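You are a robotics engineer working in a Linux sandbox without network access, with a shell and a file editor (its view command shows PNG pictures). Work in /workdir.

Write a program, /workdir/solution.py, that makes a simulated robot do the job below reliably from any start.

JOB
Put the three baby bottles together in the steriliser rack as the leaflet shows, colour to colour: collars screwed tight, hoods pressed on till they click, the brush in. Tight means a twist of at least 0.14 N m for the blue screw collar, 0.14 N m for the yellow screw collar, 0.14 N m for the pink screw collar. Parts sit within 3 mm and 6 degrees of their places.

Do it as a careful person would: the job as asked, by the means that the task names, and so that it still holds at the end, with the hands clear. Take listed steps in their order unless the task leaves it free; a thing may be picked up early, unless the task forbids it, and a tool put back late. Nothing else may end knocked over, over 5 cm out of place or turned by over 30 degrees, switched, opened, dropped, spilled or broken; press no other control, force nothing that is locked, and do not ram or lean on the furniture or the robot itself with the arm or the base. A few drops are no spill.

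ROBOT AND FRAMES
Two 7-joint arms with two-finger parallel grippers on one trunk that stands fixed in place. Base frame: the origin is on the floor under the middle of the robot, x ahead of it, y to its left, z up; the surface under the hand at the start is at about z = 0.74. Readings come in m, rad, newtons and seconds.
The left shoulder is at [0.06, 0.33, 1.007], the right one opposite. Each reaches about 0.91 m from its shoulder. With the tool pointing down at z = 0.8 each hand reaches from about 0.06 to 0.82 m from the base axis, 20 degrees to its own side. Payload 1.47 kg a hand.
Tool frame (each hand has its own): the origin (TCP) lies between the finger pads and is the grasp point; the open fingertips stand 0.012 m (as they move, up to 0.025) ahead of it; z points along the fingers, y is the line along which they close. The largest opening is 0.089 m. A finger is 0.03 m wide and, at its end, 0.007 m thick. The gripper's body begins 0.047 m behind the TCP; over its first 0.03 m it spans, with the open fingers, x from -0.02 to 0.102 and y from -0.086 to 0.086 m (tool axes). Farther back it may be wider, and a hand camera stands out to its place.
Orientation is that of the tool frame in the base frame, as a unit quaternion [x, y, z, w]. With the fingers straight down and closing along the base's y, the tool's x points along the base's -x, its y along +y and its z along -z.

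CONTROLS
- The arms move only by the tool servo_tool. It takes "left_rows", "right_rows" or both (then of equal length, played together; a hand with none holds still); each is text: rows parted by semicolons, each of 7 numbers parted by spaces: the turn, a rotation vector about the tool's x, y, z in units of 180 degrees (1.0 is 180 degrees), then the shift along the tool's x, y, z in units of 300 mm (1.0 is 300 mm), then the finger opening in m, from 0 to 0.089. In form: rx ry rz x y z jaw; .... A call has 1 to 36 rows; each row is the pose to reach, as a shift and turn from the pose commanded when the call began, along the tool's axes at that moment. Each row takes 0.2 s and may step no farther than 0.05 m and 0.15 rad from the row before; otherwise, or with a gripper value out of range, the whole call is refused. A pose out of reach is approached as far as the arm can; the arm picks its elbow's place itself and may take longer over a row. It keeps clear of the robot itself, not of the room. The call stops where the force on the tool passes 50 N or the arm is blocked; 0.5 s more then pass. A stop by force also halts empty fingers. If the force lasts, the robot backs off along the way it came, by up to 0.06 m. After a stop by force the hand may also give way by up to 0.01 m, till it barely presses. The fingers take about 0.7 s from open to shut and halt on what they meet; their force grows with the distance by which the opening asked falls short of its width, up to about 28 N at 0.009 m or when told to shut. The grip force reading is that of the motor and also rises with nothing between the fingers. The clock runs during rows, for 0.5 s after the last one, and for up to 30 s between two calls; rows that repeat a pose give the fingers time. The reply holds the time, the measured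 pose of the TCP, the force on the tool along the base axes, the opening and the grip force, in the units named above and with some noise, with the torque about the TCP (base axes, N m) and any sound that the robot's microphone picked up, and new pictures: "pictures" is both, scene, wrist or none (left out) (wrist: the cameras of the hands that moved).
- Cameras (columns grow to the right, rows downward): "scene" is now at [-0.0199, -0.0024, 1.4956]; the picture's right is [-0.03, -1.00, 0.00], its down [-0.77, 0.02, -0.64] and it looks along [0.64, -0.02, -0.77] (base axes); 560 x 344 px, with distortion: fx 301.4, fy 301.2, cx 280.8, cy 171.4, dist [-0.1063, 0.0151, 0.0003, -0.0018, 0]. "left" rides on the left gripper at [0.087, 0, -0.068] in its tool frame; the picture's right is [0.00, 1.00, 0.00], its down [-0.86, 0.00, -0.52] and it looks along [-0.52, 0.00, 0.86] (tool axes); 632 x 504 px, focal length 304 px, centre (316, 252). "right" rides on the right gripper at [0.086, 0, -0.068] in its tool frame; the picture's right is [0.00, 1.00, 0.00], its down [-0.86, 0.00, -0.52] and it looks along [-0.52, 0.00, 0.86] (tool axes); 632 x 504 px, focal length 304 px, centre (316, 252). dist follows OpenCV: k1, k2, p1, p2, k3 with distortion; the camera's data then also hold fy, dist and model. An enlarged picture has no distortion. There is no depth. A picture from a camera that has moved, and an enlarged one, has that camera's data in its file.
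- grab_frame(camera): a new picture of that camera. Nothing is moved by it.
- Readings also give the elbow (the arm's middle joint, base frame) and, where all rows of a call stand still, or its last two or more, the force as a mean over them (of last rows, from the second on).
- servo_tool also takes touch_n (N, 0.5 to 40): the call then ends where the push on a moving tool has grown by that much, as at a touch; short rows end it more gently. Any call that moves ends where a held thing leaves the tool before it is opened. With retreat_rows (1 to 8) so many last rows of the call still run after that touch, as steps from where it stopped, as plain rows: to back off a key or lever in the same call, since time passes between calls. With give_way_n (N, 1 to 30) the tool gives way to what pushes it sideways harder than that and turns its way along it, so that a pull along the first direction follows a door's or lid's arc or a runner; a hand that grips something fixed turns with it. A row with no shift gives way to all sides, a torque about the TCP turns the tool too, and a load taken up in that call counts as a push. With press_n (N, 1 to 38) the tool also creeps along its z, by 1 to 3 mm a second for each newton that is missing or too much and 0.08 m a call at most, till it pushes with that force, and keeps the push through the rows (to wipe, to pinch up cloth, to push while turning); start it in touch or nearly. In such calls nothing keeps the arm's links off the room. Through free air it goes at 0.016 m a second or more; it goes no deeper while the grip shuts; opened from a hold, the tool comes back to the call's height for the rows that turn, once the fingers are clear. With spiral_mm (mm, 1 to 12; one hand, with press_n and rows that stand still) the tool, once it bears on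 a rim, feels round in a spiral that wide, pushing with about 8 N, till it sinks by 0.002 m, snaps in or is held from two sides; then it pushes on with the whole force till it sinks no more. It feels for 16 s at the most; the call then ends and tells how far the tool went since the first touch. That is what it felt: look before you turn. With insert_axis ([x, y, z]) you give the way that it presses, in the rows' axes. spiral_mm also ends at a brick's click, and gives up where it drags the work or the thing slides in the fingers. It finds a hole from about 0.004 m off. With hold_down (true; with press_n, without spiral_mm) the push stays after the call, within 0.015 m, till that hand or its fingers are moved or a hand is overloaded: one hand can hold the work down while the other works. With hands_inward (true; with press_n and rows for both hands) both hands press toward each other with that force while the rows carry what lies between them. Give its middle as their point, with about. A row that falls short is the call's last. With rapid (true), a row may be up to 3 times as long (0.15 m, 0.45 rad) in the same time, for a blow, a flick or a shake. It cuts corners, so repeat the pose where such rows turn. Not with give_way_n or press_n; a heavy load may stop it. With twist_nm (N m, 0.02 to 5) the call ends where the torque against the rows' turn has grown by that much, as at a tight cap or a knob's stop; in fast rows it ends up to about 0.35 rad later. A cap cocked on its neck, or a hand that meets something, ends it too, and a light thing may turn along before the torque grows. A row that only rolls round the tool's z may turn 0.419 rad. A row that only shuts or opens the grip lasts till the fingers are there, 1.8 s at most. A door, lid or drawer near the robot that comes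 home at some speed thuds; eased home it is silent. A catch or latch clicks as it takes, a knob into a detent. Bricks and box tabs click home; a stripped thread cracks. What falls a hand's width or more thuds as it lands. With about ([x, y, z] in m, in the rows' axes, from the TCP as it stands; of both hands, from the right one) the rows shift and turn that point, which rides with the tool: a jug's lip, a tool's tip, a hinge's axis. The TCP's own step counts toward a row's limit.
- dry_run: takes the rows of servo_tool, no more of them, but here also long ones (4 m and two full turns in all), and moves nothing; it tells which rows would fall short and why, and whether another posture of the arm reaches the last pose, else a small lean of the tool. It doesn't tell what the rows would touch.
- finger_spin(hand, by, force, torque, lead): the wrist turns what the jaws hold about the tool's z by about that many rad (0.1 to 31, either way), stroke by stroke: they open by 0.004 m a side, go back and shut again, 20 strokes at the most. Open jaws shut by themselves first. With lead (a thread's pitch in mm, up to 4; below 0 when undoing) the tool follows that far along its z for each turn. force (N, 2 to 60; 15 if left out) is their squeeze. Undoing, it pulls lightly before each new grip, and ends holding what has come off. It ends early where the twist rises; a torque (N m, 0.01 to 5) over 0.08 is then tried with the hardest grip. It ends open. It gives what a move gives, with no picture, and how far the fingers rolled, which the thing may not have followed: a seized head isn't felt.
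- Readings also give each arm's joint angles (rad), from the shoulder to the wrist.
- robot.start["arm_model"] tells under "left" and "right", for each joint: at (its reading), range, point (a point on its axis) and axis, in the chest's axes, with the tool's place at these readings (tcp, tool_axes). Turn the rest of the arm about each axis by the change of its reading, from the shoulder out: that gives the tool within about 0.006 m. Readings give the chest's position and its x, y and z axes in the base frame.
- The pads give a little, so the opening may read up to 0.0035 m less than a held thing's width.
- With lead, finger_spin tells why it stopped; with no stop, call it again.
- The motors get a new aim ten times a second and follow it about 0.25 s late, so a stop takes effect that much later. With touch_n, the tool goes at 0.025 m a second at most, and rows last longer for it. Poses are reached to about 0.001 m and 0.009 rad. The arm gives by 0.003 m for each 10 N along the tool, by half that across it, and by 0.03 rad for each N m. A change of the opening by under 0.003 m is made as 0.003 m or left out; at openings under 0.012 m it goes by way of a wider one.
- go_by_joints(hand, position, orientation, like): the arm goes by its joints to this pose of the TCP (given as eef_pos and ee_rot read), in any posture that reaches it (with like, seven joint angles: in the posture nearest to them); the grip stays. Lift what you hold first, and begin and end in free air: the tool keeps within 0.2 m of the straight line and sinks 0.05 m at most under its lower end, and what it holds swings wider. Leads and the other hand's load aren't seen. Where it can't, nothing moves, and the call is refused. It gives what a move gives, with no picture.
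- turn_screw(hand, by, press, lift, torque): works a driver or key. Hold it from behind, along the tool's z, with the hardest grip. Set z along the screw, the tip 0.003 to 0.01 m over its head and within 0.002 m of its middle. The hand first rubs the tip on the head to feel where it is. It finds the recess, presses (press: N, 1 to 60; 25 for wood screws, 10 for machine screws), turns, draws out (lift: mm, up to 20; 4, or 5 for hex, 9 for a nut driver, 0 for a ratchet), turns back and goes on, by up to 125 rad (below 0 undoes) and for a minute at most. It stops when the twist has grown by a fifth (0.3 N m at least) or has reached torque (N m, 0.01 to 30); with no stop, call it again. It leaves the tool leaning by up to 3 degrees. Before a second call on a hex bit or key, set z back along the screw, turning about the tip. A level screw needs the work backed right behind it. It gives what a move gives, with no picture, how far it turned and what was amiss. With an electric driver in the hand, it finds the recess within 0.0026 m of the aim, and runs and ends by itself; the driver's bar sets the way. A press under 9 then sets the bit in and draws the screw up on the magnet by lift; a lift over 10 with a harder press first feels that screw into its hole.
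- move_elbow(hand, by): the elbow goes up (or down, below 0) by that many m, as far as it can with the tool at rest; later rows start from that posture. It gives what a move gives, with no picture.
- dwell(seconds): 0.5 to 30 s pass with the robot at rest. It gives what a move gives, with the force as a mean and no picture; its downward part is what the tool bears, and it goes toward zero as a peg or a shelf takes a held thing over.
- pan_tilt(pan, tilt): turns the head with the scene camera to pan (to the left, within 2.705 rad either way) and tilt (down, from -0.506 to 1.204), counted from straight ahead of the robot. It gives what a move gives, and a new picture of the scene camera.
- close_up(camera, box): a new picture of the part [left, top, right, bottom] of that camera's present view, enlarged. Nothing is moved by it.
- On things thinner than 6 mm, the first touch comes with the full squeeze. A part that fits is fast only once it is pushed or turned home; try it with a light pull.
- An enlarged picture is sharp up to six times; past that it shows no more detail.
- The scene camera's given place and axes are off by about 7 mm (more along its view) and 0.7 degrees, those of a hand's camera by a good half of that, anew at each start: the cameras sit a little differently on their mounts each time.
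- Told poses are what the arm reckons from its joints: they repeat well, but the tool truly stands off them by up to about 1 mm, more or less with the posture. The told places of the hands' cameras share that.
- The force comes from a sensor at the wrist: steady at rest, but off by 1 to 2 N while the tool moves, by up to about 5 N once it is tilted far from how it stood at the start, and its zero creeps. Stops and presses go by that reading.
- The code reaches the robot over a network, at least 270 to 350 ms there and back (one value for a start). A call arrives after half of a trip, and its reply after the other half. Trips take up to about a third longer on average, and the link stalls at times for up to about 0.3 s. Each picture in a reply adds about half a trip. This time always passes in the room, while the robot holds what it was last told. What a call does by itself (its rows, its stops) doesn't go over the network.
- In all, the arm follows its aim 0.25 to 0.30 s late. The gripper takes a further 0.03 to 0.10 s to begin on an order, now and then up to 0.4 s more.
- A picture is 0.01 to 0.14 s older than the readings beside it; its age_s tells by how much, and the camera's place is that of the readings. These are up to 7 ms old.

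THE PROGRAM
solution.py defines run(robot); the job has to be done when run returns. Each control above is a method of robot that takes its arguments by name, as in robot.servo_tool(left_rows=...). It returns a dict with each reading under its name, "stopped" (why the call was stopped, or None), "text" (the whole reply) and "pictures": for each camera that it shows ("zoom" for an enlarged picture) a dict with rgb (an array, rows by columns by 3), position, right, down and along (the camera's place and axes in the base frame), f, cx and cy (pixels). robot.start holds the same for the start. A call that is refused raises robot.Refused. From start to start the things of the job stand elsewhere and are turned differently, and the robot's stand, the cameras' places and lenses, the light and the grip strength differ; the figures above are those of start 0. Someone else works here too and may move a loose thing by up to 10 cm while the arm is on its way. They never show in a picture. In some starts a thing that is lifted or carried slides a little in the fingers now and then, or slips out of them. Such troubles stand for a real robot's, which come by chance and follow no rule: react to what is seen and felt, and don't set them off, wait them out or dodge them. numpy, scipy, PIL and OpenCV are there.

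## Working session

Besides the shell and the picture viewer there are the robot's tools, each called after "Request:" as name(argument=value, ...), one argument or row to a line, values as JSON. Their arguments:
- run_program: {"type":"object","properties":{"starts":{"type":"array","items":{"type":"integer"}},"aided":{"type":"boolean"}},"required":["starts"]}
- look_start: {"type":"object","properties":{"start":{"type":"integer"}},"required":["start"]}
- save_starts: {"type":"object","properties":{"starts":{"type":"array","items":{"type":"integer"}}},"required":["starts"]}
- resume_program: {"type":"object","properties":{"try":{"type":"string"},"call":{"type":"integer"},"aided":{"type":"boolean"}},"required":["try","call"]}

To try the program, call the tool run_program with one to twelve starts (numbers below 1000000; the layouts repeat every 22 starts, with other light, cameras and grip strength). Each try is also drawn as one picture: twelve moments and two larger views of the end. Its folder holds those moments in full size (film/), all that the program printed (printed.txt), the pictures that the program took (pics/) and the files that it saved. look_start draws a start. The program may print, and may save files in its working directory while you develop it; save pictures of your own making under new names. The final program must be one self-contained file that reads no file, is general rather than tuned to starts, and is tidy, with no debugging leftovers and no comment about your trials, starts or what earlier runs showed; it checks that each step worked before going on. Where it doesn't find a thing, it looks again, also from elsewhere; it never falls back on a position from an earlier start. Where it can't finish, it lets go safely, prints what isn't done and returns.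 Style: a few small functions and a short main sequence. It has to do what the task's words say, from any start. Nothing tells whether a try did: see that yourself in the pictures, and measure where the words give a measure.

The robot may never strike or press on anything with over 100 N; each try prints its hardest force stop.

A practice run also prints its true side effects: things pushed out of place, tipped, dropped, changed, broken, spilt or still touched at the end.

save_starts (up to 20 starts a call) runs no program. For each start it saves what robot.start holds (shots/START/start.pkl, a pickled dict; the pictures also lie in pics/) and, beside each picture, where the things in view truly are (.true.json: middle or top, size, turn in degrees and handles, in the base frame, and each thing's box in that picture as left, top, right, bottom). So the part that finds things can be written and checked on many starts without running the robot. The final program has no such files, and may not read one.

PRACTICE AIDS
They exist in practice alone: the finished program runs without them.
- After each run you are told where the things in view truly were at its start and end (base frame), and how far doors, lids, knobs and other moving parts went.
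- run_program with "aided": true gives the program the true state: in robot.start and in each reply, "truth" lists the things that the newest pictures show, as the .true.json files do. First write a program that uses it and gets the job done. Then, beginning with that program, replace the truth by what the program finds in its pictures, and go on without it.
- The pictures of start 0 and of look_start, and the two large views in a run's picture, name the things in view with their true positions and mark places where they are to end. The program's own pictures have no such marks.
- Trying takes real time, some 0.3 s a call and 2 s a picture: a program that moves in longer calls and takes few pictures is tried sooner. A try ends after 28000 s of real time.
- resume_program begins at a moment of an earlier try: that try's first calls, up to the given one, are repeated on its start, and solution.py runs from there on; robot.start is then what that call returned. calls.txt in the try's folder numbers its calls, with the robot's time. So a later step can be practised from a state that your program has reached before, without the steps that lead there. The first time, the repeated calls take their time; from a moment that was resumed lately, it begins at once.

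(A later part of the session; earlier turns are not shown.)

Request:
run_program(
  starts=[1000,1001,1002,1003,1004,1005,1006,1007,1008,1009,1010],
  aided=false,
)

```text
start 1000: the program ran to its end; ended at 1348 s after 466 calls; force stops 0; side effects: none; picture: runs/065_start1000/film.png
truly, at the start (base frame, m): blue baby bottle middle [0.694, -0.259, 0.808], turned 109.0 degrees; vent tube middle [0.454, 0.131, 0.76], turned 31.0 degrees; rubber teat middle [0.442, 0.414, 0.767], turned 177.0 degrees; yellow baby bottle middle [0.613, 0.26, 0.808], turned -117.0 degrees; vent tube middle [0.774, 0.392, 0.76], turned -128.0 degrees; rubber teat middle [0.677, 0.04, 0.773], turned 3.0 degrees; pink baby bottle middle [0.875, -0.226, 0.768], turned -88.0 degrees; vent tube middle [0.445, 0.223, 0.759], turned 104.0 degrees; rubber teat middle [0.733, 0.08, 0.773], turned 176.0 degrees; teat brush middle [0.735, -0.059, 0.808], turned 35.0 degrees; blue screw collar middle [0.502, -0.165, 0.766], turned 179.0 degrees; blue bottle hood middle [0.683, 0.446, 0.773], turned 128.0 degrees; yellow screw collar middle [0.619, -0.32, 0.766], turned 92.0 degrees; yellow bottle hood middle [0.481, -0.289, 0.773], turned 40.0 degrees; pink screw collar middle [0.596, -0.224, 0.766], turned -24.0 degrees; pink bottle hood middle [0.468, 0.259, 0.773], turned 18.0 degrees
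truly, at the end (base frame, m): blue baby bottle middle [0.544, 0.148, 0.816], turned 155.0 degrees; yellow baby bottle middle [0.544, 0.053, 0.816], turned -159.0 degrees; pink baby bottle middle [0.544, -0.042, 0.816], turned -65.0 degrees; teat brush middle [0.606, 0.006, 0.816], turned 54.0 degrees; blue screw collar middle [0.544, 0.148, 0.874], turned -149.0 degrees; blue bottle hood middle [0.544, 0.148, 0.904], turned 100.0 degrees; yellow screw collar middle [0.544, 0.053, 0.874], turned 130.0 degrees; yellow bottle hood middle [0.544, 0.053, 0.904], turned 91.0 degrees; pink screw collar middle [0.544, -0.042, 0.874], turned -9.0 degrees; pink bottle hood middle [0.544, -0.042, 0.904], turned -4.0 degrees
Looking again: the pink bottle had to be moved first.
All done.

start 1001: the program ran to its end; ended at 1318 s after 458 calls; force stops 0; side effects: none; picture: runs/065_start1001/film.png
truly, at the start (base frame, m): blue baby bottle middle [0.723, -0.037, 0.808], turned -90.0 degrees; vent tube middle [0.723, 0.533, 0.766], turned -88.0 degrees; rubber teat middle [0.585, 0.409, 0.773], turned -18.0 degrees; yellow baby bottle middle [0.729, 0.285, 0.808], turned -34.0 degrees; vent tube middle [0.471, 0.567, 0.777], turned 41.0 degrees; rubber teat middle [0.776, 0.403, 0.773], turned -104.0 degrees; pink baby bottle middle [0.744, -0.119, 0.808], turned -81.0 degrees; vent tube middle [0.447, 0.217, 0.777], turned 118.0 degrees; rubber teat middle [0.442, 0.378, 0.767], turned 26.0 degrees; teat brush middle [0.722, 0.047, 0.808], turned -6.0 degrees; blue screw collar middle [0.506, -0.056, 0.766], turned -152.0 degrees; blue bottle hood middle [0.684, 0.175, 0.773], turned -13.0 degrees; yellow screw collar middle [0.516,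 -0.223, 0.766], turned 46.0 degrees; yellow bottle hood middle [0.634, -0.243, 0.773], turned 42.0 degrees; pink screw collar middle [0.618, -0.035, 0.766], turned 84.0 degrees; pink bottle hood middle [0.698, 0.428, 0.773], turned -22.0 degrees
truly, at the end (base frame, m): blue baby bottle middle [0.545, 0.248, 0.816], turned -73.0 degrees; yellow baby bottle middle [0.544, 0.153, 0.816], turned -68.0 degrees; pink baby bottle middle [0.544, 0.058, 0.816], turned -99.0 degrees; teat brush middle [0.605, 0.105, 0.816], turned 1.0 degrees; blue screw collar middle [0.545, 0.248, 0.874], turned -117.0 degrees; blue bottle hood middle [0.545, 0.248, 0.904], turned -2.0 degrees; yellow screw collar middle [0.544, 0.153, 0.874], turned 89.0 degrees; yellow bottle hood middle [0.544, 0.153, 0.904], turned 109.0 degrees; pink screw collar middle [0.544, 0.058, 0.874], turned 82.0 degrees; pink bottle hood middle [0.544, 0.058, 0.904], turned -61.0 degrees
Looking again: the part does not sit in its place.
All done.

start 1002: the program ran to its end; ended at 1421 s after 479 calls; force stops 0; side effects: none; picture: runs/065_start1002/film.png
truly, at the start (base frame, m): blue baby bottle middle [0.658, -0.278, 0.808], turned -125.0 degrees; vent tube middle [0.462, 0.312, 0.766], turned 172.0 degrees; rubber teat middle [0.606, 0.263, 0.773], turned -84.0 degrees; yellow baby bottle middle [0.704, -0.017, 0.808], turned 179.0 degrees; vent tube middle [0.471, 0.155, 0.766], turned -6.0 degrees; rubber teat middle [0.753, 0.052, 0.773], turned 13.0 degrees; pink baby bottle middle [0.736, -0.431, 0.808], turned -49.0 degrees; vent tube middle [0.749, 0.314, 0.766], turned -162.0 degrees; rubber teat middle [0.6, 0.396, 0.752], turned 177.0 degrees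; teat brush middle [0.675, -0.204, 0.808], turned 165.0 degrees; blue screw collar middle [0.622, -0.391, 0.766], turned -101.0 degrees; blue bottle hood middle [0.586, 0.166, 0.773], turned -85.0 degrees; yellow screw collar middle [0.444, -0.228, 0.762], turned 168.0 degrees; yellow bottle hood middle [0.466, -0.441, 0.77], turned -106.0 degrees; pink screw collar middle [0.45, -0.311, 0.764], turned 142.0 degrees; pink bottle hood middle [0.739, 0.187, 0.773], turned -151.0 degrees
truly, at the end (base frame, m): blue baby bottle middle [0.543, 0.049, 0.816], turned -88.0 degrees; vent tube middle [0.544, -0.141, 0.851], turned 84.0 degrees; yellow baby bottle middle [0.544, -0.047, 0.816], turned 165.0 degrees; pink baby bottle middle [0.543, -0.141, 0.816], turned -15.0 degrees; teat brush middle [0.605, -0.094, 0.816], turned 170.0 degrees; blue screw collar middle [0.543, 0.049, 0.874], turned -67.0 degrees; blue bottle hood middle [0.543, 0.049, 0.904], turned -92.0 degrees; yellow screw collar middle [0.544, -0.047, 0.874], turned 155.0 degrees; yellow bottle hood middle [0.544, -0.047, 0.904], turned -40.0 degrees; pink screw collar middle [0.543, -0.141, 0.874], turned -141.0 degrees; pink bottle hood middle [0.543, -0.141, 0.904], turned -173.0 degrees
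Looking again: the part does not sit in its place.
Looking again: the teat is not where it was.
All done.

start 1003: the program ran to its end; ended at 1485 s after 503 calls; force stops 0; side effects: none; picture: runs/065_start1003/film.png
truly, at the start (base frame, m): blue baby bottle middle [0.681, -0.145, 0.808], turned -167.0 degrees; vent tube middle [0.727, 0.208, 0.766], turned 25.0 degrees; rubber teat middle [0.791, 0.376, 0.768], turned -178.0 degrees; yellow baby bottle middle [0.705, 0.129, 0.808], turned -87.0 degrees; vent tube middle [0.633, 0.176, 0.766], turned 92.0 degrees; rubber teat middle [0.577, 0.233, 0.773], turned -161.0 degrees; pink baby bottle middle [0.861, -0.3, 0.768], turned -90.0 degrees; vent tube middle [0.504, 0.237, 0.766], turned 90.0 degrees; rubber teat middle [0.675, 0.36, 0.773], turned 134.0 degrees; teat brush middle [0.756, -0.203, 0.808], turned -5.0 degrees; blue screw collar middle [0.446, -0.09, 0.763], turned 59.0 degrees; blue bottle hood middle [0.442, -0.001, 0.769], turned 154.0 degrees; yellow screw collar middle [0.579, -0.212, 0.766], turned 154.0 degrees; yellow bottle hood middle [0.488, -0.251, 0.773], turned -149.0 degrees; pink screw collar middle [0.674, 0.06, 0.766], turned -89.0 degrees; pink bottle hood middle [0.542, 0.374, 0.773], turned -62.0 degrees
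truly, at the end (base frame, m): blue baby bottle middle [0.544, 0.099, 0.816], turned -145.0 degrees; vent tube middle [0.543, 0.003, 0.851], turned -37.0 degrees; yellow baby bottle middle [0.544, 0.004, 0.816], turned -115.0 degrees; pink baby bottle middle [0.543, -0.091, 0.816], turned 13.0 degrees; teat brush middle [0.605, -0.044, 0.816], turned 15.0 degrees; blue screw collar middle [0.544, 0.099, 0.874], turned 74.0 degrees; blue bottle hood middle [0.544, 0.099, 0.904], turned -70.0 degrees; yellow screw collar middle [0.544, 0.004, 0.874], turned 175.0 degrees; yellow bottle hood middle [0.544, 0.004, 0.904], turned -121.0 degrees; pink screw collar middle [0.543, -0.091, 0.874], turned -104.0 degrees; pink bottle hood middle [0.543, -0.091, 0.904], turned -117.0 degrees
Looking again: the pink bottle had to be moved first.
Looking again: the teat had to be moved first.
Looking again: the blue hood had to be moved first.
All done.

start 1004: the program ran to its end; ended at 1338 s after 465 calls; force stops 0; side effects: none; picture: runs/065_start1004/film.png
truly, at the start (base frame, m): blue baby bottle middle [0.721, -0.022, 0.808], turned -168.0 degrees; vent tube middle [0.608, 0.419, 0.766], turned 98.0 degrees; rubber teat middle [0.794, 0.489, 0.767], turned -91.0 degrees; yellow baby bottle middle [0.684, 0.519, 0.808], turned 34.0 degrees; vent tube middle [0.562, 0.567, 0.777], turned 59.0 degrees; rubber teat middle [0.439, 0.22, 0.767], turned 156.0 degrees; pink baby bottle middle [0.746, -0.226, 0.808], turned 136.0 degrees; vent tube middle [0.453, 0.306, 0.777], turned 79.0 degrees; rubber teat middle [0.748, 0.207, 0.773], turned -175.0 degrees; teat brush middle [0.74, -0.116, 0.808], turned -40.0 degrees; blue screw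 collar middle [0.446, -0.044, 0.763], turned 43.0 degrees; blue bottle hood middle [0.478, 0.42, 0.773], turned -7.0 degrees; yellow screw collar middle [0.577, -0.198, 0.766], turned -35.0 degrees; yellow bottle hood middle [0.623, -0.122, 0.773], turned 90.0 degrees; pink screw collar middle [0.581, -0.041, 0.766], turned 30.0 degrees; pink bottle hood middle [0.72, 0.403, 0.773], turned -101.0 degrees
truly, at the end (base frame, m): blue baby bottle middle [0.543, 0.247, 0.816], turned -155.0 degrees; yellow baby bottle middle [0.544, 0.152, 0.816], turned -4.0 degrees; pink baby bottle middle [0.544, 0.057, 0.816], turned 149.0 degrees; teat brush middle [0.605, 0.106, 0.816], turned -7.0 degrees; blue screw collar middle [0.543, 0.247, 0.874], turned 63.0 degrees; blue bottle hood middle [0.543, 0.247, 0.904], turned -24.0 degrees; yellow screw collar middle [0.544, 0.152, 0.874], turned -11.0 degrees; yellow bottle hood middle [0.544, 0.152, 0.904], turned 123.0 degrees; pink screw collar middle [0.544, 0.057, 0.874], turned 30.0 degrees; pink bottle hood middle [0.544, 0.057, 0.904], turned -125.0 degrees
Looking again: the teat had to be moved first.
All done.

start 1005: the program ran to its end; ended at 1308 s after 462 calls; force stops 0; side effects: none; picture: runs/065_start1005/film.png
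truly, at the start (base frame, m): blue baby bottle middle [0.7, -0.232, 0.808], turned -78.0 degrees; vent tube middle [0.601, 0.55, 0.76], turned -51.0 degrees; rubber teat middle [0.772, 0.506, 0.773], turned 94.0 degrees; yellow baby bottle middle [0.647, 0.434, 0.808], turned 92.0 degrees; vent tube middle [0.719, 0.166, 0.766], turned 135.0 degrees; rubber teat middle [0.504, 0.572, 0.767], turned -145.0 degrees; pink baby bottle middle [0.731, -0.074, 0.808], turned -118.0 degrees; vent tube middle [0.629, 0.336, 0.766], turned 175.0 degrees; rubber teat middle [0.672, 0.538, 0.773], turned -166.0 degrees; teat brush middle [0.678, 0.019, 0.808], turned 172.0 degrees; blue screw collar middle [0.546, -0.176, 0.766], turned -175.0 degrees; blue bottle hood middle [0.446, 0.18, 0.77], turned -107.0 degrees; yellow screw collar middle [0.542, -0.263, 0.762], turned 108.0 degrees; yellow bottle hood middle [0.443, -0.152, 0.769], turned 131.0 degrees; pink screw collar middle [0.447, -0.058, 0.763], turned -101.0 degrees; pink bottle hood middle [0.563, 0.428, 0.773], turned 77.0 degrees
truly, at the end (base frame, m): blue baby bottle middle [0.545, 0.248, 0.816], turned -26.0 degrees; yellow baby bottle middle [0.545, 0.153, 0.816], turned 49.0 degrees; pink baby bottle middle [0.545, 0.058, 0.816], turned -102.0 degrees; teat brush middle [0.606, 0.107, 0.816], turned -170.0 degrees; blue screw collar middle [0.545, 0.248, 0.874], turned -144.0 degrees; blue bottle hood middle [0.545, 0.248, 0.904], turned -64.0 degrees; yellow screw collar middle [0.545, 0.153, 0.874], turned -152.0 degrees; yellow bottle hood middle [0.545, 0.153, 0.904], turned -84.0 degrees; pink screw collar middle [0.545, 0.058, 0.874], turned -62.0 degrees; pink bottle hood middle [0.545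, 0.058, 0.904], turned 41.0 degrees
Looking again: the blue hood had to be moved first.
All done.

start 1006: the program ran to its end; ended at 885 s after 253 calls; force stops 0; side effects: none; picture: runs/065_start1006/film.png
truly, at the start (base frame, m): blue baby bottle middle [0.679, -0.261, 0.808], turned -127.0 degrees; vent tube middle [0.462, 0.422, 0.759], turned -127.0 degrees; rubber teat middle [0.592, 0.438, 0.773], turned -128.0 degrees; yellow baby bottle middle [0.748, 0.242, 0.808], turned 94.0 degrees; vent tube middle [0.607, 0.25, 0.766], turned 170.0 degrees; rubber teat middle [0.798, 0.401, 0.767], turned -66.0 degrees; pink baby bottle middle [0.677, -0.027, 0.808], turned 100.0 degrees; vent tube middle [0.719, 0.146, 0.766], turned 65.0 degrees; rubber teat middle [0.538, 0.272, 0.773], turned -1.0 degrees; teat brush middle [0.75, -0.31, 0.808], turned -150.0 degrees; blue screw collar middle [0.544, -0.264, 0.766], turned -97.0 degrees; blue bottle hood middle [0.66, 0.403, 0.773], turned 7.0 degrees; yellow screw collar middle [0.611, -0.159, 0.766], turned -137.0 degrees; yellow bottle hood middle [0.446, 0.062, 0.77], turned 135.0 degrees; pink screw collar middle [0.446, -0.127, 0.763], turned -22.0 degrees; pink bottle hood middle [0.674, 0.332, 0.773], turned -73.0 degrees
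truly, at the end (base frame, m): blue baby bottle middle [0.542, 0.148, 0.816], turned -81.0 degrees; vent tube middle [0.542, 0.147, 0.851], turned 132.0 degrees; rubber teat middle [0.544, 0.052, 0.897], turned -177.0 degrees; yellow baby bottle middle [0.543, 0.053, 0.816], turned 58.0 degrees; vent tube middle [0.543, 0.052, 0.851], turned 128.0 degrees; rubber teat middle [0.963, 0.317, 0.752], turned -73.0 degrees; pink baby bottle middle [0.543, -0.042, 0.816], turned 115.0 degrees; vent tube middle [0.543, -0.042, 0.851], turned 96.0 degrees; rubber teat middle [0.543, -0.043, 0.897], turned -71.0 degrees; teat brush middle [0.605, 0.006, 0.816], turned -113.0 degrees; blue screw collar middle [0.544, -0.264, 0.766], turned -97.0 degrees; blue bottle hood middle [0.66, 0.403, 0.773], turned 7.0 degrees; yellow screw collar middle [0.611, -0.159, 0.766], turned -137.0 degrees; yellow bottle hood middle [0.446, 0.062, 0.77], turned 135.0 degrees; pink screw collar middle [0.446, -0.127, 0.763], turned -22.0 degrees; pink bottle hood middle [0.674, 0.332, 0.773], turned -73.0 degrees
Looking again: no brush is to be seen.
Looking again: there is no way to handle the vent.
Looking again: stopped in row 4 (left hand): the held thing left the tool; the commanded pose is now the measured one.
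Looking again: no teat is to be seen.
Looking again: no teat is to be seen.
Looking again: no teat is to be seen.
Looking again: there is no way to handle the teat.
Looking again: no teat is to be seen.
Looking again: no teat is to be seen.
Not done: teat (blue), collar (yellow), collar (pink), collar (blue), screwing (yellow), screwing (pink), screwing (blue), hood (yellow), hood (pink), hood (blue), pressing (yellow), pressing (pink), pressing (blue)

start 1007: the program ran to its end; ended at 1333 s after 455 calls; force stops 0; side effects: none; picture: runs/065_start1007/film.png
truly, at the start (base frame, m): blue baby bottle middle [0.769, -0.265, 0.808], turned -141.0 degrees; vent tube middle [0.482, 0.514, 0.777], turned -157.0 degrees; rubber teat middle [0.731, 0.494, 0.773], turned 48.0 degrees; yellow baby bottle middle [0.723, 0.293, 0.808], turned -90.0 degrees; vent tube middle [0.606, 0.495, 0.761], turned -6.0 degrees; rubber teat middle [0.549, 0.279, 0.773], turned -54.0 degrees; pink baby bottle middle [0.757, -0.159, 0.808], turned 1.0 degrees; vent tube middle [0.667, 0.283, 0.766], turned -106.0 degrees; rubber teat middle [0.44, 0.303, 0.767], turned 136.0 degrees; teat brush middle [0.687, 0.015, 0.808], turned -85.0 degrees; blue screw collar middle [0.623, -0.187, 0.766], turned 38.0 degrees; blue bottle hood middle [0.613, 0.331, 0.773], turned -144.0 degrees; yellow screw collar middle [0.483, -0.307, 0.764], turned 7.0 degrees; yellow bottle hood middle [0.563, -0.089, 0.773], turned -139.0 degrees; pink screw collar middle [0.446, -0.025, 0.763], turned -111.0 degrees; pink bottle hood middle [0.675, 0.375, 0.773], turned 104.0 degrees
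truly, at the end (base frame, m): blue baby bottle middle [0.545, 0.198, 0.816], turned -96.0 degrees; yellow baby bottle middle [0.545, 0.103, 0.816], turned -127.0 degrees; pink baby bottle middle [0.545, 0.008, 0.816], turned 24.0 degrees; teat brush middle [0.607, 0.056, 0.816], turned -73.0 degrees; blue screw collar middle [0.545, 0.198, 0.874], turned 69.0 degrees; blue bottle hood middle [0.545, 0.198, 0.904], turned -151.0 degrees; yellow screw collar middle [0.545, 0.103, 0.874], turned 137.0 degrees; yellow bottle hood middle [0.545, 0.103, 0.904], turned -110.0 degrees; pink screw collar middle [0.545, 0.008, 0.874], turned -64.0 degrees; pink bottle hood middle [0.545, 0.008, 0.904], turned 81.0 degrees
Looking again: the teat is not where it was.
All done.

start 1008: the program ran to its end; ended at 1319 s after 450 calls; force stops 0; side effects: none; picture: runs/065_start1008/film.png
truly, at the start (base frame, m): blue baby bottle middle [0.806, -0.121, 0.796], turned 121.0 degrees; vent tube middle [0.652, 0.396, 0.766], turned -90.0 degrees; rubber teat middle [0.705, 0.545, 0.773], turned 156.0 degrees; yellow baby bottle middle [0.361, 0.284, 0.768], turned 84.0 degrees; vent tube middle [0.637, 0.326, 0.766], turned -94.0 degrees; rubber teat middle [0.74, 0.353, 0.773], turned -119.0 degrees; pink baby bottle middle [0.683, -0.217, 0.808], turned -74.0 degrees; vent tube middle [0.517, 0.568, 0.76], turned -7.0 degrees; rubber teat middle [0.461, 0.118, 0.773], turned 106.0 degrees; teat brush middle [0.732, -0.039, 0.808], turned -118.0 degrees; blue screw collar middle [0.492, -0.091, 0.766], turned -167.0 degrees; blue bottle hood middle [0.644, 0.477, 0.773], turned 168.0 degrees; yellow screw collar middle [0.626, -0.123, 0.766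], turned 65.0 degrees; yellow bottle hood middle [0.608, -0.233, 0.773], turned 5.0 degrees; pink screw collar middle [0.718, 0.168, 0.766], turned 142.0 degrees; pink bottle hood middle [0.559, 0.356, 0.773], turned -51.0 degrees
truly, at the end (base frame, m): blue baby bottle middle [0.545, 0.249, 0.816], turned 152.0 degrees; yellow baby bottle middle [0.544, 0.154, 0.816], turned -90.0 degrees; pink baby bottle middle [0.544, 0.059, 0.816], turned -55.0 degrees; teat brush middle [0.606, 0.107, 0.816], turned -102.0 degrees; blue screw collar middle [0.545, 0.249, 0.874], turned -134.0 degrees; blue bottle hood middle [0.545, 0.249, 0.904], turned 154.0 degrees; yellow screw collar middle [0.544, 0.154, 0.874], turned 109.0 degrees; yellow bottle hood middle [0.544, 0.154, 0.904], turned 19.0 degrees; pink screw collar middle [0.544, 0.059, 0.874], turned 124.0 degrees; pink bottle hood middle [0.544, 0.059, 0.904], turned -89.0 degrees
Looking again: the teat is not where it was.
All done.

start 1009: the program ran to its end; ended at 1426 s after 494 calls; force stops 0; side effects: none; picture: runs/065_start1009/film.png
truly, at the start (base frame, m): blue baby bottle middle [0.814, -0.209, 0.796], turned 87.0 degrees; vent tube middle [0.655, 0.382, 0.766], turned 161.0 degrees; rubber teat middle [0.713, 0.234, 0.773], turned 15.0 degrees; yellow baby bottle middle [0.685, 0.07, 0.808], turned -161.0 degrees; vent tube middle [0.753, 0.501, 0.754], turned 162.0 degrees; rubber teat middle [0.482, 0.467, 0.768], turned -64.0 degrees; pink baby bottle middle [0.729, -0.107, 0.808], turned -74.0 degrees; vent tube middle [0.47, 0.377, 0.762], turned -86.0 degrees; rubber teat middle [0.545, 0.336, 0.773], turned 127.0 degrees; teat brush middle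 [0.681, -0.032, 0.808], turned -128.0 degrees; blue screw collar middle [0.535, -0.14, 0.766], turned 62.0 degrees; blue bottle hood middle [0.378, 0.303, 0.761], turned 20.0 degrees; yellow screw collar middle [0.598, -0.306, 0.766], turned 177.0 degrees; yellow bottle hood middle [0.614, -0.194, 0.773], turned 178.0 degrees; pink screw collar middle [0.444, -0.014, 0.762], turned 136.0 degrees; pink bottle hood middle [0.729, 0.351, 0.773], turned 176.0 degrees
truly, at the end (base frame, m): blue baby bottle middle [0.544, 0.15, 0.816], turned 121.0 degrees; yellow baby bottle middle [0.544, 0.055, 0.816], turned 180.0 degrees; pink baby bottle middle [0.545, -0.04, 0.816], turned -66.0 degrees; teat brush middle [0.607, 0.008, 0.816], turned -120.0 degrees; blue screw collar middle [0.544, 0.15, 0.874], turned 87.0 degrees; blue bottle hood middle [0.544, 0.15, 0.904], turned -48.0 degrees; yellow screw collar middle [0.544, 0.055, 0.874], turned -144.0 degrees; yellow bottle hood middle [0.544, 0.055, 0.904], turned -150.0 degrees; pink screw collar middle [0.545, -0.04, 0.874], turned -114.0 degrees; pink bottle hood middle [0.545, -0.04, 0.904], turned 149.0 degrees
Looking again: the teat is not where it was.
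Looking again: the blue hood had to be moved first.
All done.

start 1010: the program ran to its end; ended at 1343 s after 463 calls; force stops 0; side effects: none; picture: runs/065_start1010/film.png
truly, at the start (base frame, m): blue baby bottle middle [0.694, -0.04, 0.808], turned 155.0 degrees; vent tube middle [0.714, 0.415, 0.766], turned -167.0 degrees; rubber teat middle [0.797, 0.381, 0.767], turned -90.0 degrees; yellow baby bottle middle [0.69, 0.274, 0.808], turned -8.0 degrees; vent tube middle [0.639, 0.406, 0.766], turned -104.0 degrees; rubber teat middle [0.47, 0.23, 0.773], turned 158.0 degrees; pink baby bottle middle [0.647, -0.163, 0.808], turned -111.0 degrees; vent tube middle [0.425, -0.022, 0.754], turned -114.0 degrees; rubber teat middle [0.523, 0.468, 0.768], turned 163.0 degrees; teat brush middle [0.771, -0.322, 0.808], turned -13.0 degrees; blue screw collar middle [0.501, -0.238, 0.766], turned -74.0 degrees; blue bottle hood middle [0.69, 0.181, 0.773], turned 166.0 degrees; yellow screw collar middle [0.547, -0.36, 0.763], turned -170.0 degrees; yellow bottle hood middle [0.689, 0.043, 0.773], turned -166.0 degrees; pink screw collar middle [0.493, -0.135, 0.766], turned -33.0 degrees; pink bottle hood middle [0.545, 0.238, 0.773], turned 143.0 degrees
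truly, at the end (base frame, m): blue baby bottle middle [0.544, 0.149, 0.816], turned 169.0 degrees; yellow baby bottle middle [0.544, 0.054, 0.816], turned -45.0 degrees; pink baby bottle middle [0.543, -0.042, 0.816], turned -93.0 degrees; teat brush middle [0.606, 0.006, 0.816], turned 27.0 degrees; blue screw collar middle [0.544, 0.149, 0.874], turned -50.0 degrees; blue bottle hood middle [0.544, 0.149, 0.904], turned 168.0 degrees; yellow screw collar middle [0.544, 0.054, 0.874], turned -68.0 degrees; yellow bottle hood middle [0.544, 0.054, 0.904], turned -155.0 degrees; pink screw collar middle [0.543, -0.042, 0.874], turned -26.0 degrees; pink bottle hood middle [0.543, -0.042, 0.904], turned 164.0 degrees
Looking again: the teat had to be moved first.
All done.
```

```bash
cd /workdir; ls runs | tail -15; cat runs/065_start1006/printed.txt; wc -l solution.py src/*
```

```text
064_start167
064_start168
064_start173
064_start177
065_start1000
065_start1001
065_start1002
065_start1003
065_start1004
065_start1005
065_start1006
065_start1007
065_start1008
065_start1009
065_start1010
Looking again: no brush is to be seen.
Looking again: there is no way to handle the vent.
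Looking again: stopped in row 4 (left hand): the held thing left the tool; the commanded pose is now the measured one.
Looking again: no teat is to be seen.
Looking again: no teat is to be seen.
Looking again: no teat is to be seen.
Looking again: there is no way to handle the teat.
Looking again: no teat is to be seen.
Looking again: no teat is to be seen.
Not done: teat (blue), collar (yellow), collar (pink), collar (blue), screwing (yellow), screwing (pink), screwing (blue), hood (yellow), hood (pink), hood (blue), pressing (yellow), pressing (pink), pressing (blue)
  1574 solution.py
   227 src/a_base.py
   229 src/b_see.py
     8 src/build
   246 src/c_find.py
   205 src/d_arms.py
    79 src/dbg.py
   240 src/e_plan.py
   421 src/f_steps.py
     2 src/py
    90 src/spy.py
  3321 total
```

View /workdir/runs/065_start1006/film.png

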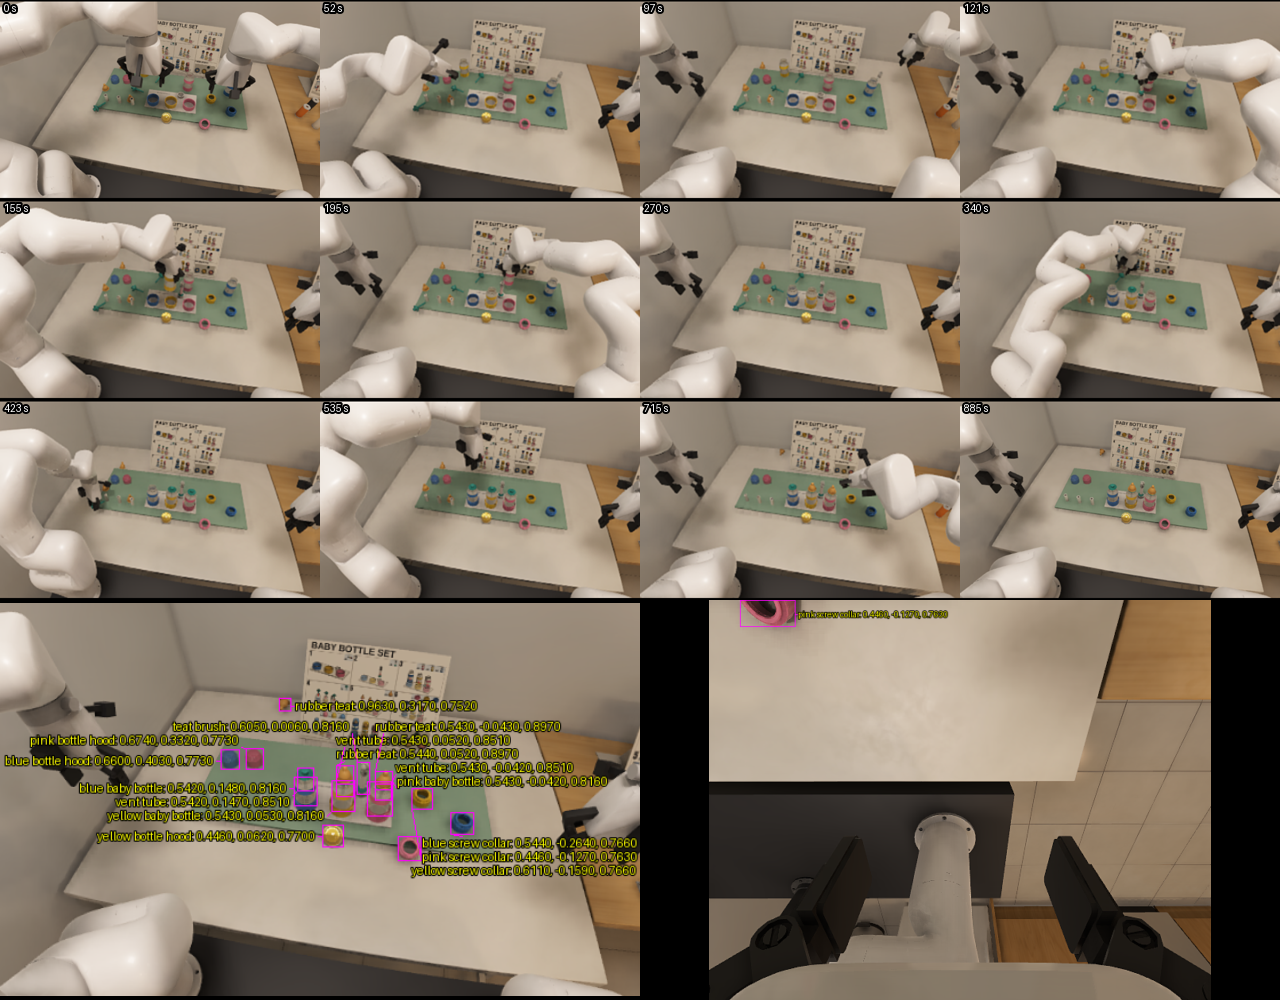

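View /workdir/runs/065_start1005/film.png

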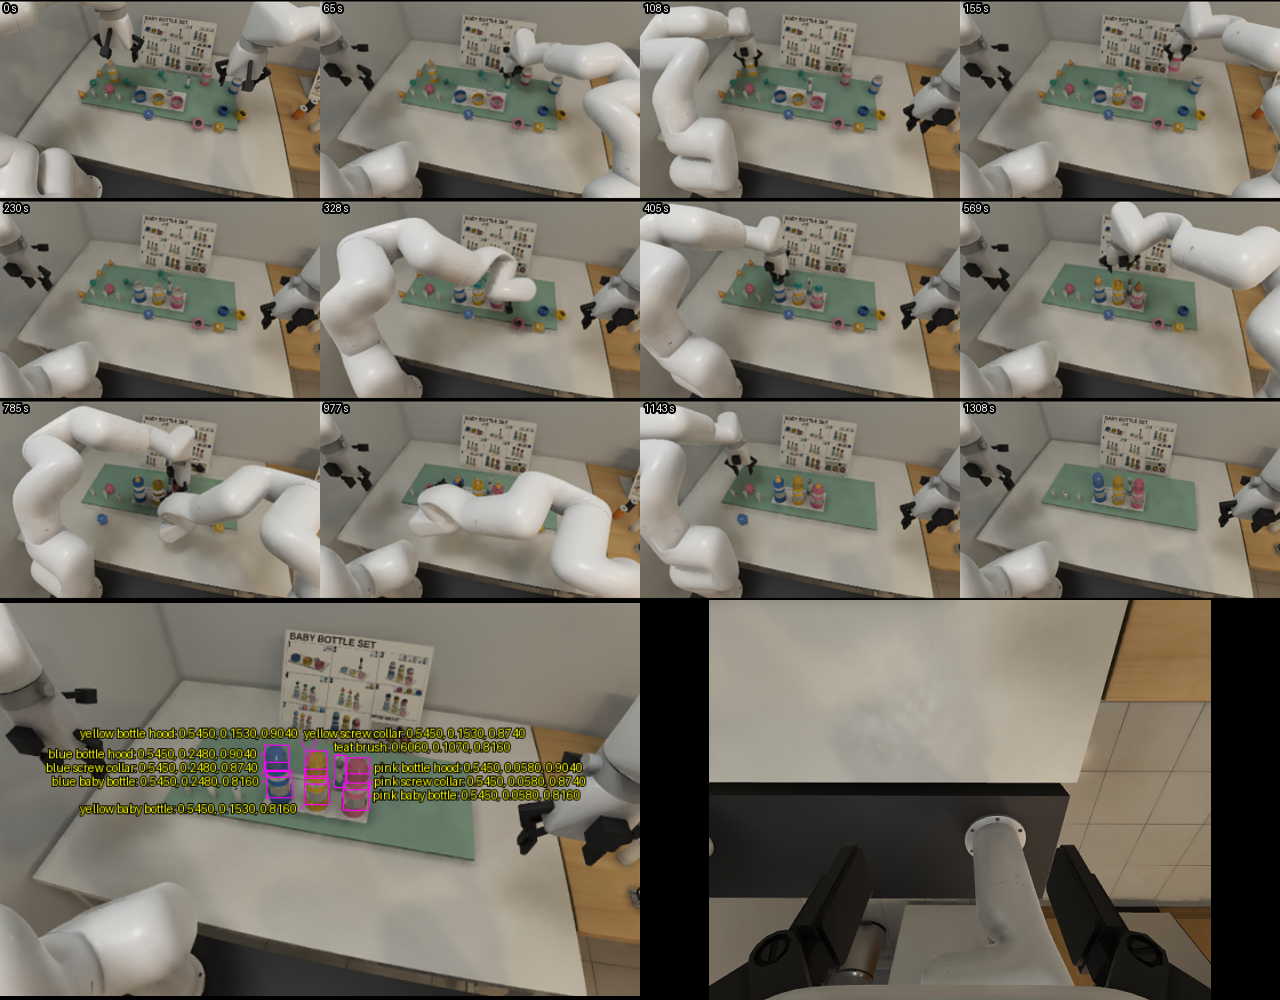

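```bash
cd /workdir; ls runs/065_start1006 | head; wc -l runs/065_start1006/calls.txt; grep -n "held thing" runs/065_start1006/calls.txt | cut -c1-400; head -5 runs/065_start1006/calls.txt | cut -c1-300
```

```text
calls.txt
film
film.png
pics
printed.txt
solution.py
253 runs/065_start1006/calls.txt
1 3.9 s servo_tool
2 8.3 s servo_tool
3 11.6 s servo_tool
4 14.2 s servo_tool
5 17.4 s servo_tool
```

```bash
cd /workdir; cat src/e_plan.py
```

```text
# ---------------------------------------------------------------- planning

# Where each kind can be gripped, in mm: the width there, the height on its axis, how far the fingertips pass that
# point and how far a slanted finger keeps toward the top; then a cost for the less secure places.
HOLDS = {'brush': [(22, 92, 14, 0, 0), (16, 55, 10, 0, .3)],
         'bottle': [(55, 72, 15, 0, 0), (55, 50, 7, 0, .4), (40, 105, 7, 0, .8), (55, 25, 7, 0, 1.2)],
         'vent': [(40, 60.5, 8, 0, 0), (40, 60.5, 8, 10, .1), (40, 60.5, 5.5, 0, .3), (40, 60.5, 5.5, 10, .5),
                  (40, 60.5, 5.5, -10, .5), (17, 72.5, 6, 11, .8)],
         'teat': [(30, 14, 5, 11, 0), (11, 37, 5, 0, 1)],
         'collar': [(52, 13, 9, 0, 0), (52, 16, 6, 0, .3), (52, 7, 6, 0, .6)],
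         'hood': [(49, 15, 10, 0, 0), (49, 19, 6, 0, .3)]}
STEADYING = [(55, 58, 12, 0, 0), (55, 68, 12, 0, 0)]
SETTLING, TURNING, PRESSING = HOLDS['vent'][-1:], HOLDS['collar'][:1], [(0, 43, 0, 0, 0)]
# The last stretch over which a part is twisted as it goes into its seat.
TWISTS = {'brush': .022, 'bottle': .033, 'collar': .018, 'hood': .013}
# The tilts in degrees at which each kind may be laid down, and the headings of its top; the handiest come first.
LAYINGS = {'brush': (0, 88), 'bottle': (0, 90, 180), 'vent': (74, 140), 'teat': (0, 111), 'collar': (0, 90, 180),
           'hood': (0, 90, 180)}
HEADINGS = (180, 120, 240, 60, 300)
GAP, TILT, SPINS, SLANTS = .005, 1.75, np.arange(24) * np.pi / 12, np.r_[0:181:15, 97]
Grasp = namedtuple('Grasp', 'pose width cost')
Way = namedtuple('Way', 'cost hand grasp tool joints')
NO_WAY = Way(np.inf, None, None, None, None)
LAST_RESORT = 20  # the cost from which a detour is preferred


def clearance(tools, boxes, obstacles):
    """For each tool pose, the distance from the boxes to the nearest of the balls, up to 3 cm."""
    least, places = np.full(len(tools), .03), tools[:, :3, 3]
    obstacles = obstacles[norm(obstacles[:, :3] - places.mean(0), axis=1) < .45 + np.ptp(places, axis=0).sum() / 2]
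    local, reach = (obstacles[:, :3] - places[:, None]) @ tools[:, :3, :3], obstacles[:, 3:] + .03
    i, j = np.nonzero(((local > boxes[:, 0].min(0) - reach) & (local < boxes[:, 1].max(0) + reach)).all(2))
    out = np.maximum(boxes[:, 0] - local[i, j, None], local[i, j, None] - boxes[:, 1])
    np.minimum.at(least, i, (norm(np.maximum(out, 0), axis=2) + np.minimum(out.max(2), 0)).min(1) - obstacles[j, 3])
    return least


def sweep(width, gap):
    """The space that the gripper needs to come up to a part and close on it."""
    return gripper_boxes(width, gap) - [[0, 0, .08], [0, 0, 0]]


def hover(tool):
    return moved(backed(tool, .08), UP * .04)


def cloud(parts):
    return balls(np.vstack([np.zeros((0, 3))] + [part.points for part in parts]), 0)


def grasps(part, holds=None, slants=SLANTS):
    """The tool poses in the part's frame that close on it at the holds, slanted from its axis by so many degrees."""
    found, own = [], cloud([part.at(np.eye(4))])
    for (*lengths, cost), slant, flip in itertools.product(holds or HOLDS[part.kind], slants, (0, np.pi)):
        width, height, depth, aside = np.divide(lengths, 1000)
        offset = frame(p=[aside * np.sin(np.radians(slant)), 0, depth - fingertip(width)])
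        pose = spun(pointing(UP * height, 0, slant) @ offset, flip)
        if (slant % 180 or not flip) and clearance(pose[None], sweep(width, 0), own)[0] > -.0015:
            end_on, askance = norm((pose @ CAMERA)[:2, 3]) < .06, slant > 30 and (slant <= 90 or lean(part.pose) < 1)
            if part.kind == 'teat':  # its fit is narrow, and it drops onto its vent best from a straight grasp
                cost += min(slant, 30) / 15 + LAST_RESORT * (end_on or askance or width < .02)
            found.append(Grasp(pose, width, cost + .4 * end_on))
    return found


def pinches(part):
    """Rough grasps from any side on a part that lies, good enough to move it out of a tight place."""
    part, found = part.at(stance(0 * UP, lean(part.pose))), []
    ground = part.points[:, 2].min()
    low = part.points[part.points[:, 2] < ground + .04]
    for yaw, pitch in itertools.product(range(0, 360, 30), range(-45, 46, 15)):
        tool = pointing((low.min(0) + low.max(0)) / 2, yaw, pitch)
        across = carry(inv(tool), low)[:, 1]
        if (width := np.ptp(across)) < WIDE - 2 * GAP:
            tool = tool @ frame(p=[pitch / 3500, across.min() + width / 2, -fingertip(width)])
            tool = moved(tool, UP * (ground + .004 - carry(tool, corners(gripper_boxes(width)))[:, 2].min()))
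            if clearance(tool[None], sweep(width, GAP), cloud([part]))[0] > -.0015:
                found.append(Grasp(inv(part.pose) @ tool, width, np.sin(np.radians(2 * yaw)) ** 2))
    return found


def surroundings(scene, things):
    """Balls that stand for the things, the leaflet, the edges of the board and the rack, and the robot's trunk."""
    rims = [carry(pose, wireframe([np.array([[*-half, -.001], [*half, 0]])], .012))
            for pose, half in ((scene.board, BOARD), (scene.rack @ frame(p=X * .022), PLATE))]
    return np.vstack([cloud(things), balls(np.vstack(rims), 0), balls(scene.leaflet, .008),
                      balls(np.linspace(UP * .7, UP * 1.6, 15), .06)])


def room(scene, tools, boxes, obstacles):
    """The clearance of the boxes at each tool pose from the obstacles, the ground and the wall."""
    points = corners(boxes) @ tools[:, :3, :3].transpose(0, 2, 1) + tools[:, None, :3, 3]
    least = np.minimum(points[..., 2] - scene.ground(points), WALL - carry(inv(scene.board), points)[..., 1]).min(1)
    if (above := least > -.005).any():
        least[above] = np.minimum(least[above], clearance(tools[above], boxes, obstacles))
    return least


def elbow_room(scene, hand, joints, obstacles):
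    """The clearance of the arm in each posture from the obstacles, the ground and the wall."""
    links = hand.links(joints)
    centres = links[..., :3]
    gaps = np.minimum(centres[..., 2] - scene.ground(centres, .04), WALL - carry(inv(scene.board), centres)[..., 1])
    for radius in np.unique(obstacles[:, 3]):
        tree = KDTree(obstacles[obstacles[:, 3] == radius, :3])
        gaps = np.minimum(gaps, tree.query(centres, distance_upper_bound=.3)[0] - radius)
    return (gaps - links[..., 3]).min(1)


def effort(scene, hand, tools, obstacles):
    """The postures for the tool poses and the strain of coming to them from above; infinite where the arm cannot."""
    joints, strains = hand.solve(tools)
    above, reached = hand.approach(np.array([hover(tool) for tool in tools]), joints)
    clear = np.minimum(*(elbow_room(scene, hand, each, obstacles) for each in (joints, above))) > 0
    smooth = np.abs(above - joints).max(1) < .8
    return joints, np.where(reached & clear & smooth, np.maximum(strains, strain(above)), np.inf)


def ways(scene, hand, part, options, beside=None, twisting=False, apart=-.002):
    """For each grasp and each spin about the part's axis, the way for the hand to hold the part where it is.

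    Ways that are blocked or out of reach cost infinity; a hand that carries the part already is allowed a little more.
    beside is the other arm's body, if that isn't at rest. apart is how far the fingers keep from the part's stack.
    """
    own, rest = scene.things(part)
    if beside is None:
        beside = hand.other.body(hand.other.rest, hand.other.posture(hand.other.rest), WIDE) + [0, 0, 0, .04]
    obstacles, own = np.vstack([surroundings(scene, rest), beside]), cloud(own)
    tilt, heading = lean(part.pose), np.arctan2(*part.pose[1::-1, 2])
    pose = part.pose if np.sin(tilt) < .1 else stance(part.pose[:3, 3], tilt, heading)
    tools = np.array([spun(pose, spin) for spin in SPINS]) @ np.array([grasp.pose for grasp in options])[:, None]
    rooms = np.array([np.minimum(room(scene, row, boxes, obstacles), 3 * (clearance(row, boxes, own) - apart))
                      for row, boxes in zip(tools, (sweep(grasp.width, GAP) for grasp in options))])
    tilts = np.pi - lean(tools)
    costs, joints = np.full(rooms.shape, np.inf), np.zeros((*rooms.shape, 7))
    free = (rooms > .001 - .004 * bool(hand.held)) & (tilts < TILT + .2 * bool(hand.held))
    if free.any():
        joints[free], costs[free] = effort(scene, hand, tools[free], obstacles)
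    costs += tilts ** 2 + 2 * np.clip(1 - rooms / .012, 0, 1) ** 2 + [[grasp.cost] for grasp in options]
    if twisting:
        costs = np.max([np.roll(costs, shift, 1) for shift in (-1, 0, 1)], 0)
    costs += .08 * np.abs(joints - hand.joints).max(-1)
    costs += 2 * sum(norm((tools - tool) * [1, 1, 1, 10], axis=(2, 3)) < .5 for tool in scene.tried)
    return [[Way(cost, hand, grasp, tool, posture) for cost, tool, posture in zip(*row)]
            for grasp, *row in zip(options, costs, tools, joints)]


def cheapest(options):
    """The way or plan that costs least."""
    return min(options, key=lambda option: option[0], default=NO_WAY)


def placings(scene, hand, goal, options):
    """For each grasp, the best way to hold a part at the goal."""
    return [cheapest(row) for row in ways(scene, hand, goal, options, twisting=goal.kind in TWISTS and goal.flat)]


def plan_move(scene, rig, part, goal, options=None):
    """The best way to take the part so that the same grasp can hold it at the goal, at the cost of both."""
    options, plans = options or grasps(part), []
    for hand in rig.hands:
        takes = [take for take in map(cheapest, ways(scene, hand, part, options, apart=.001)) if take.cost < np.inf]
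        puts = placings(scene.without([part]), hand, goal, [take.grasp for take in takes]) if takes else []
        plans += [take._replace(cost=take.cost + put.cost) for take, put in zip(takes, puts)]
    return cheapest(plans)


def resting_places(scene, part):
    """The part on free places away from the rack, in each way that it can be laid down."""
    places = carry(scene.board, list(itertools.product((-.24, -.08, .02), (-.32, -.24, .24, .32), [0])))
    places = [place for place in sorted(places, key=lambda place: norm(place - part.middle))
              if all(norm((place - thing.middle)[:2]) > .1 for thing in scene.things(part)[1])]
    attitudes = [(tilt, heading) for tilt in LAYINGS[part.kind] for heading in HEADINGS[:None if tilt % 180 else 1]]
    for attitude, place in itertools.product(attitudes, places[:3]):
        goal = part.at(stance(place, *np.radians(attitude)) @ frame(p=-UP * part.shape.height / 2))
        yield goal.at(moved(goal.pose, -UP * scene.gap(goal)))


def plan_shift(scene, rig, part, seat=None):
    """A way to take the part and a place to lay it down; given a seat, one from which it can be taken there."""
    for options in filter(None, (grasps(part), pinches(part))):
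        options = [row[0].grasp for hand in rig.hands for row in ways(scene, hand, part, options)
                   if cheapest(row).cost < np.inf]
        for goal in resting_places(scene, part) if options else []:
            way = plan_move(scene, rig, part, goal, options)
            if way.cost < np.inf and (not seat or plan_move(scene.without([part]), rig, goal, seat).cost < LAST_RESORT):
                return way, goal
    return NO_WAY, None


def plan_screwing(scene, rig, slot):
    """The way to steady the bottle, the way to grip its collar with the other hand, and the angle of a stroke."""
    bottle, collar, plans = scene.seat('bottle', slot), scene.seat('collar', slot), []
    for holder in rig.hands:
        rows = ways(scene, holder, bottle, grasps(bottle, STEADYING, (56, 64, 72, 80)))
        for hold in (way for row in rows for way in sorted(row, key=lambda way: way.cost)[:2] if way.cost < np.inf):
            beside = holder.body(hold.tool, hold.joints, hold.grasp.width) + [0, 0, THREAD, 0]  # the collar will sink
            turns = ways(scene, holder.other, collar, grasps(collar, TURNING, [0]), beside)[0]
            for start, count in itertools.product(range(len(SPINS)), (3, 4, 5, 6, 7)):
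                cost = hold.cost + max(turns[start - i].cost for i in range(count + 1)) + 16 / count
                plans.append((cost, hold, turns[start], SPINS[count]))
    return cheapest([*plans, (np.inf, None, None, 0)])


def lifted(hand, pose, level):
    """The pose raised to the level, and drawn toward the shoulder by as much as that would stretch the arm."""
    wrist, rise = backed(pose, WRIST)[:3, 3] - hand.shoulder, max(level - pose[2, 3], 0)
    radius = np.sqrt(max(norm(wrist) - rise / 4, .64) ** 2 - (wrist[2] + rise) ** 2)
    return moved(pose, [*wrist[:2] * min(radius / norm(wrist[:2]) - 1, 0), rise])


def swing_room(scene, hand, start, end, obstacles):
    """The room to spare in a swing of the joints, which must also pass over every loose part wherever it may be."""
    joints = np.linspace(start, end, 19)
    path, boxes = hand.forward(joints)[0], hand.boxes()
    points, chord = path[:, :3, 3], np.linspace(*path[[0, -1], :3, 3], 19)
    return min((path[:, 2, :3] @ corners(boxes).T + points[:, 2:]).min() - scene.canopy(),
               room(scene, path, boxes, obstacles).min(), elbow_room(scene, hand, joints, obstacles).min() + .01,
               points[:, 2].min() - chord[:, 2].min() + .06, .2 - norm(points - chord, axis=1).max())


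def plan_swings(scene, hand, goal, posture):
    """Poses and postures from over the hand to over the goal: the fewest and lowest that leave room to spare."""
    other, plans = hand.other, []
    obstacles = np.vstack([surroundings(scene, scene.things()[1]), other.body(other.pose, other.joints, other.width)])
    lowest = min(hand.aim[2, 3], goal[2, 3])
    for count, level in itertools.product((2, 3, 4), np.arange(lowest, max(lowest + .01, 1.15), .025)):
        ends = np.array([lifted(hand, pose, level) for pose in (hand.aim, goal)])
        seeds = np.linspace(*hand.approach(ends, np.array([hand.joints, posture]))[0], count)
        poses = hand.forward(seeds)[0]
        poses[:, :3, 3], poses[[0, -1]] = np.linspace(*ends[:, :3, 3], count), ends
        postures, reached = hand.approach(poses, seeds)
        if reached[1:].all():
            spare = min(swing_room(scene, hand, *leg, obstacles) for leg in zip(postures, postures[1:]))
            plans.append((spare, poses, postures))
            if spare > .02:
                break
    if not plans:
        raise Trouble(f'the {hand.name} arm finds no way')
    return best(plans)[0][1:]
```

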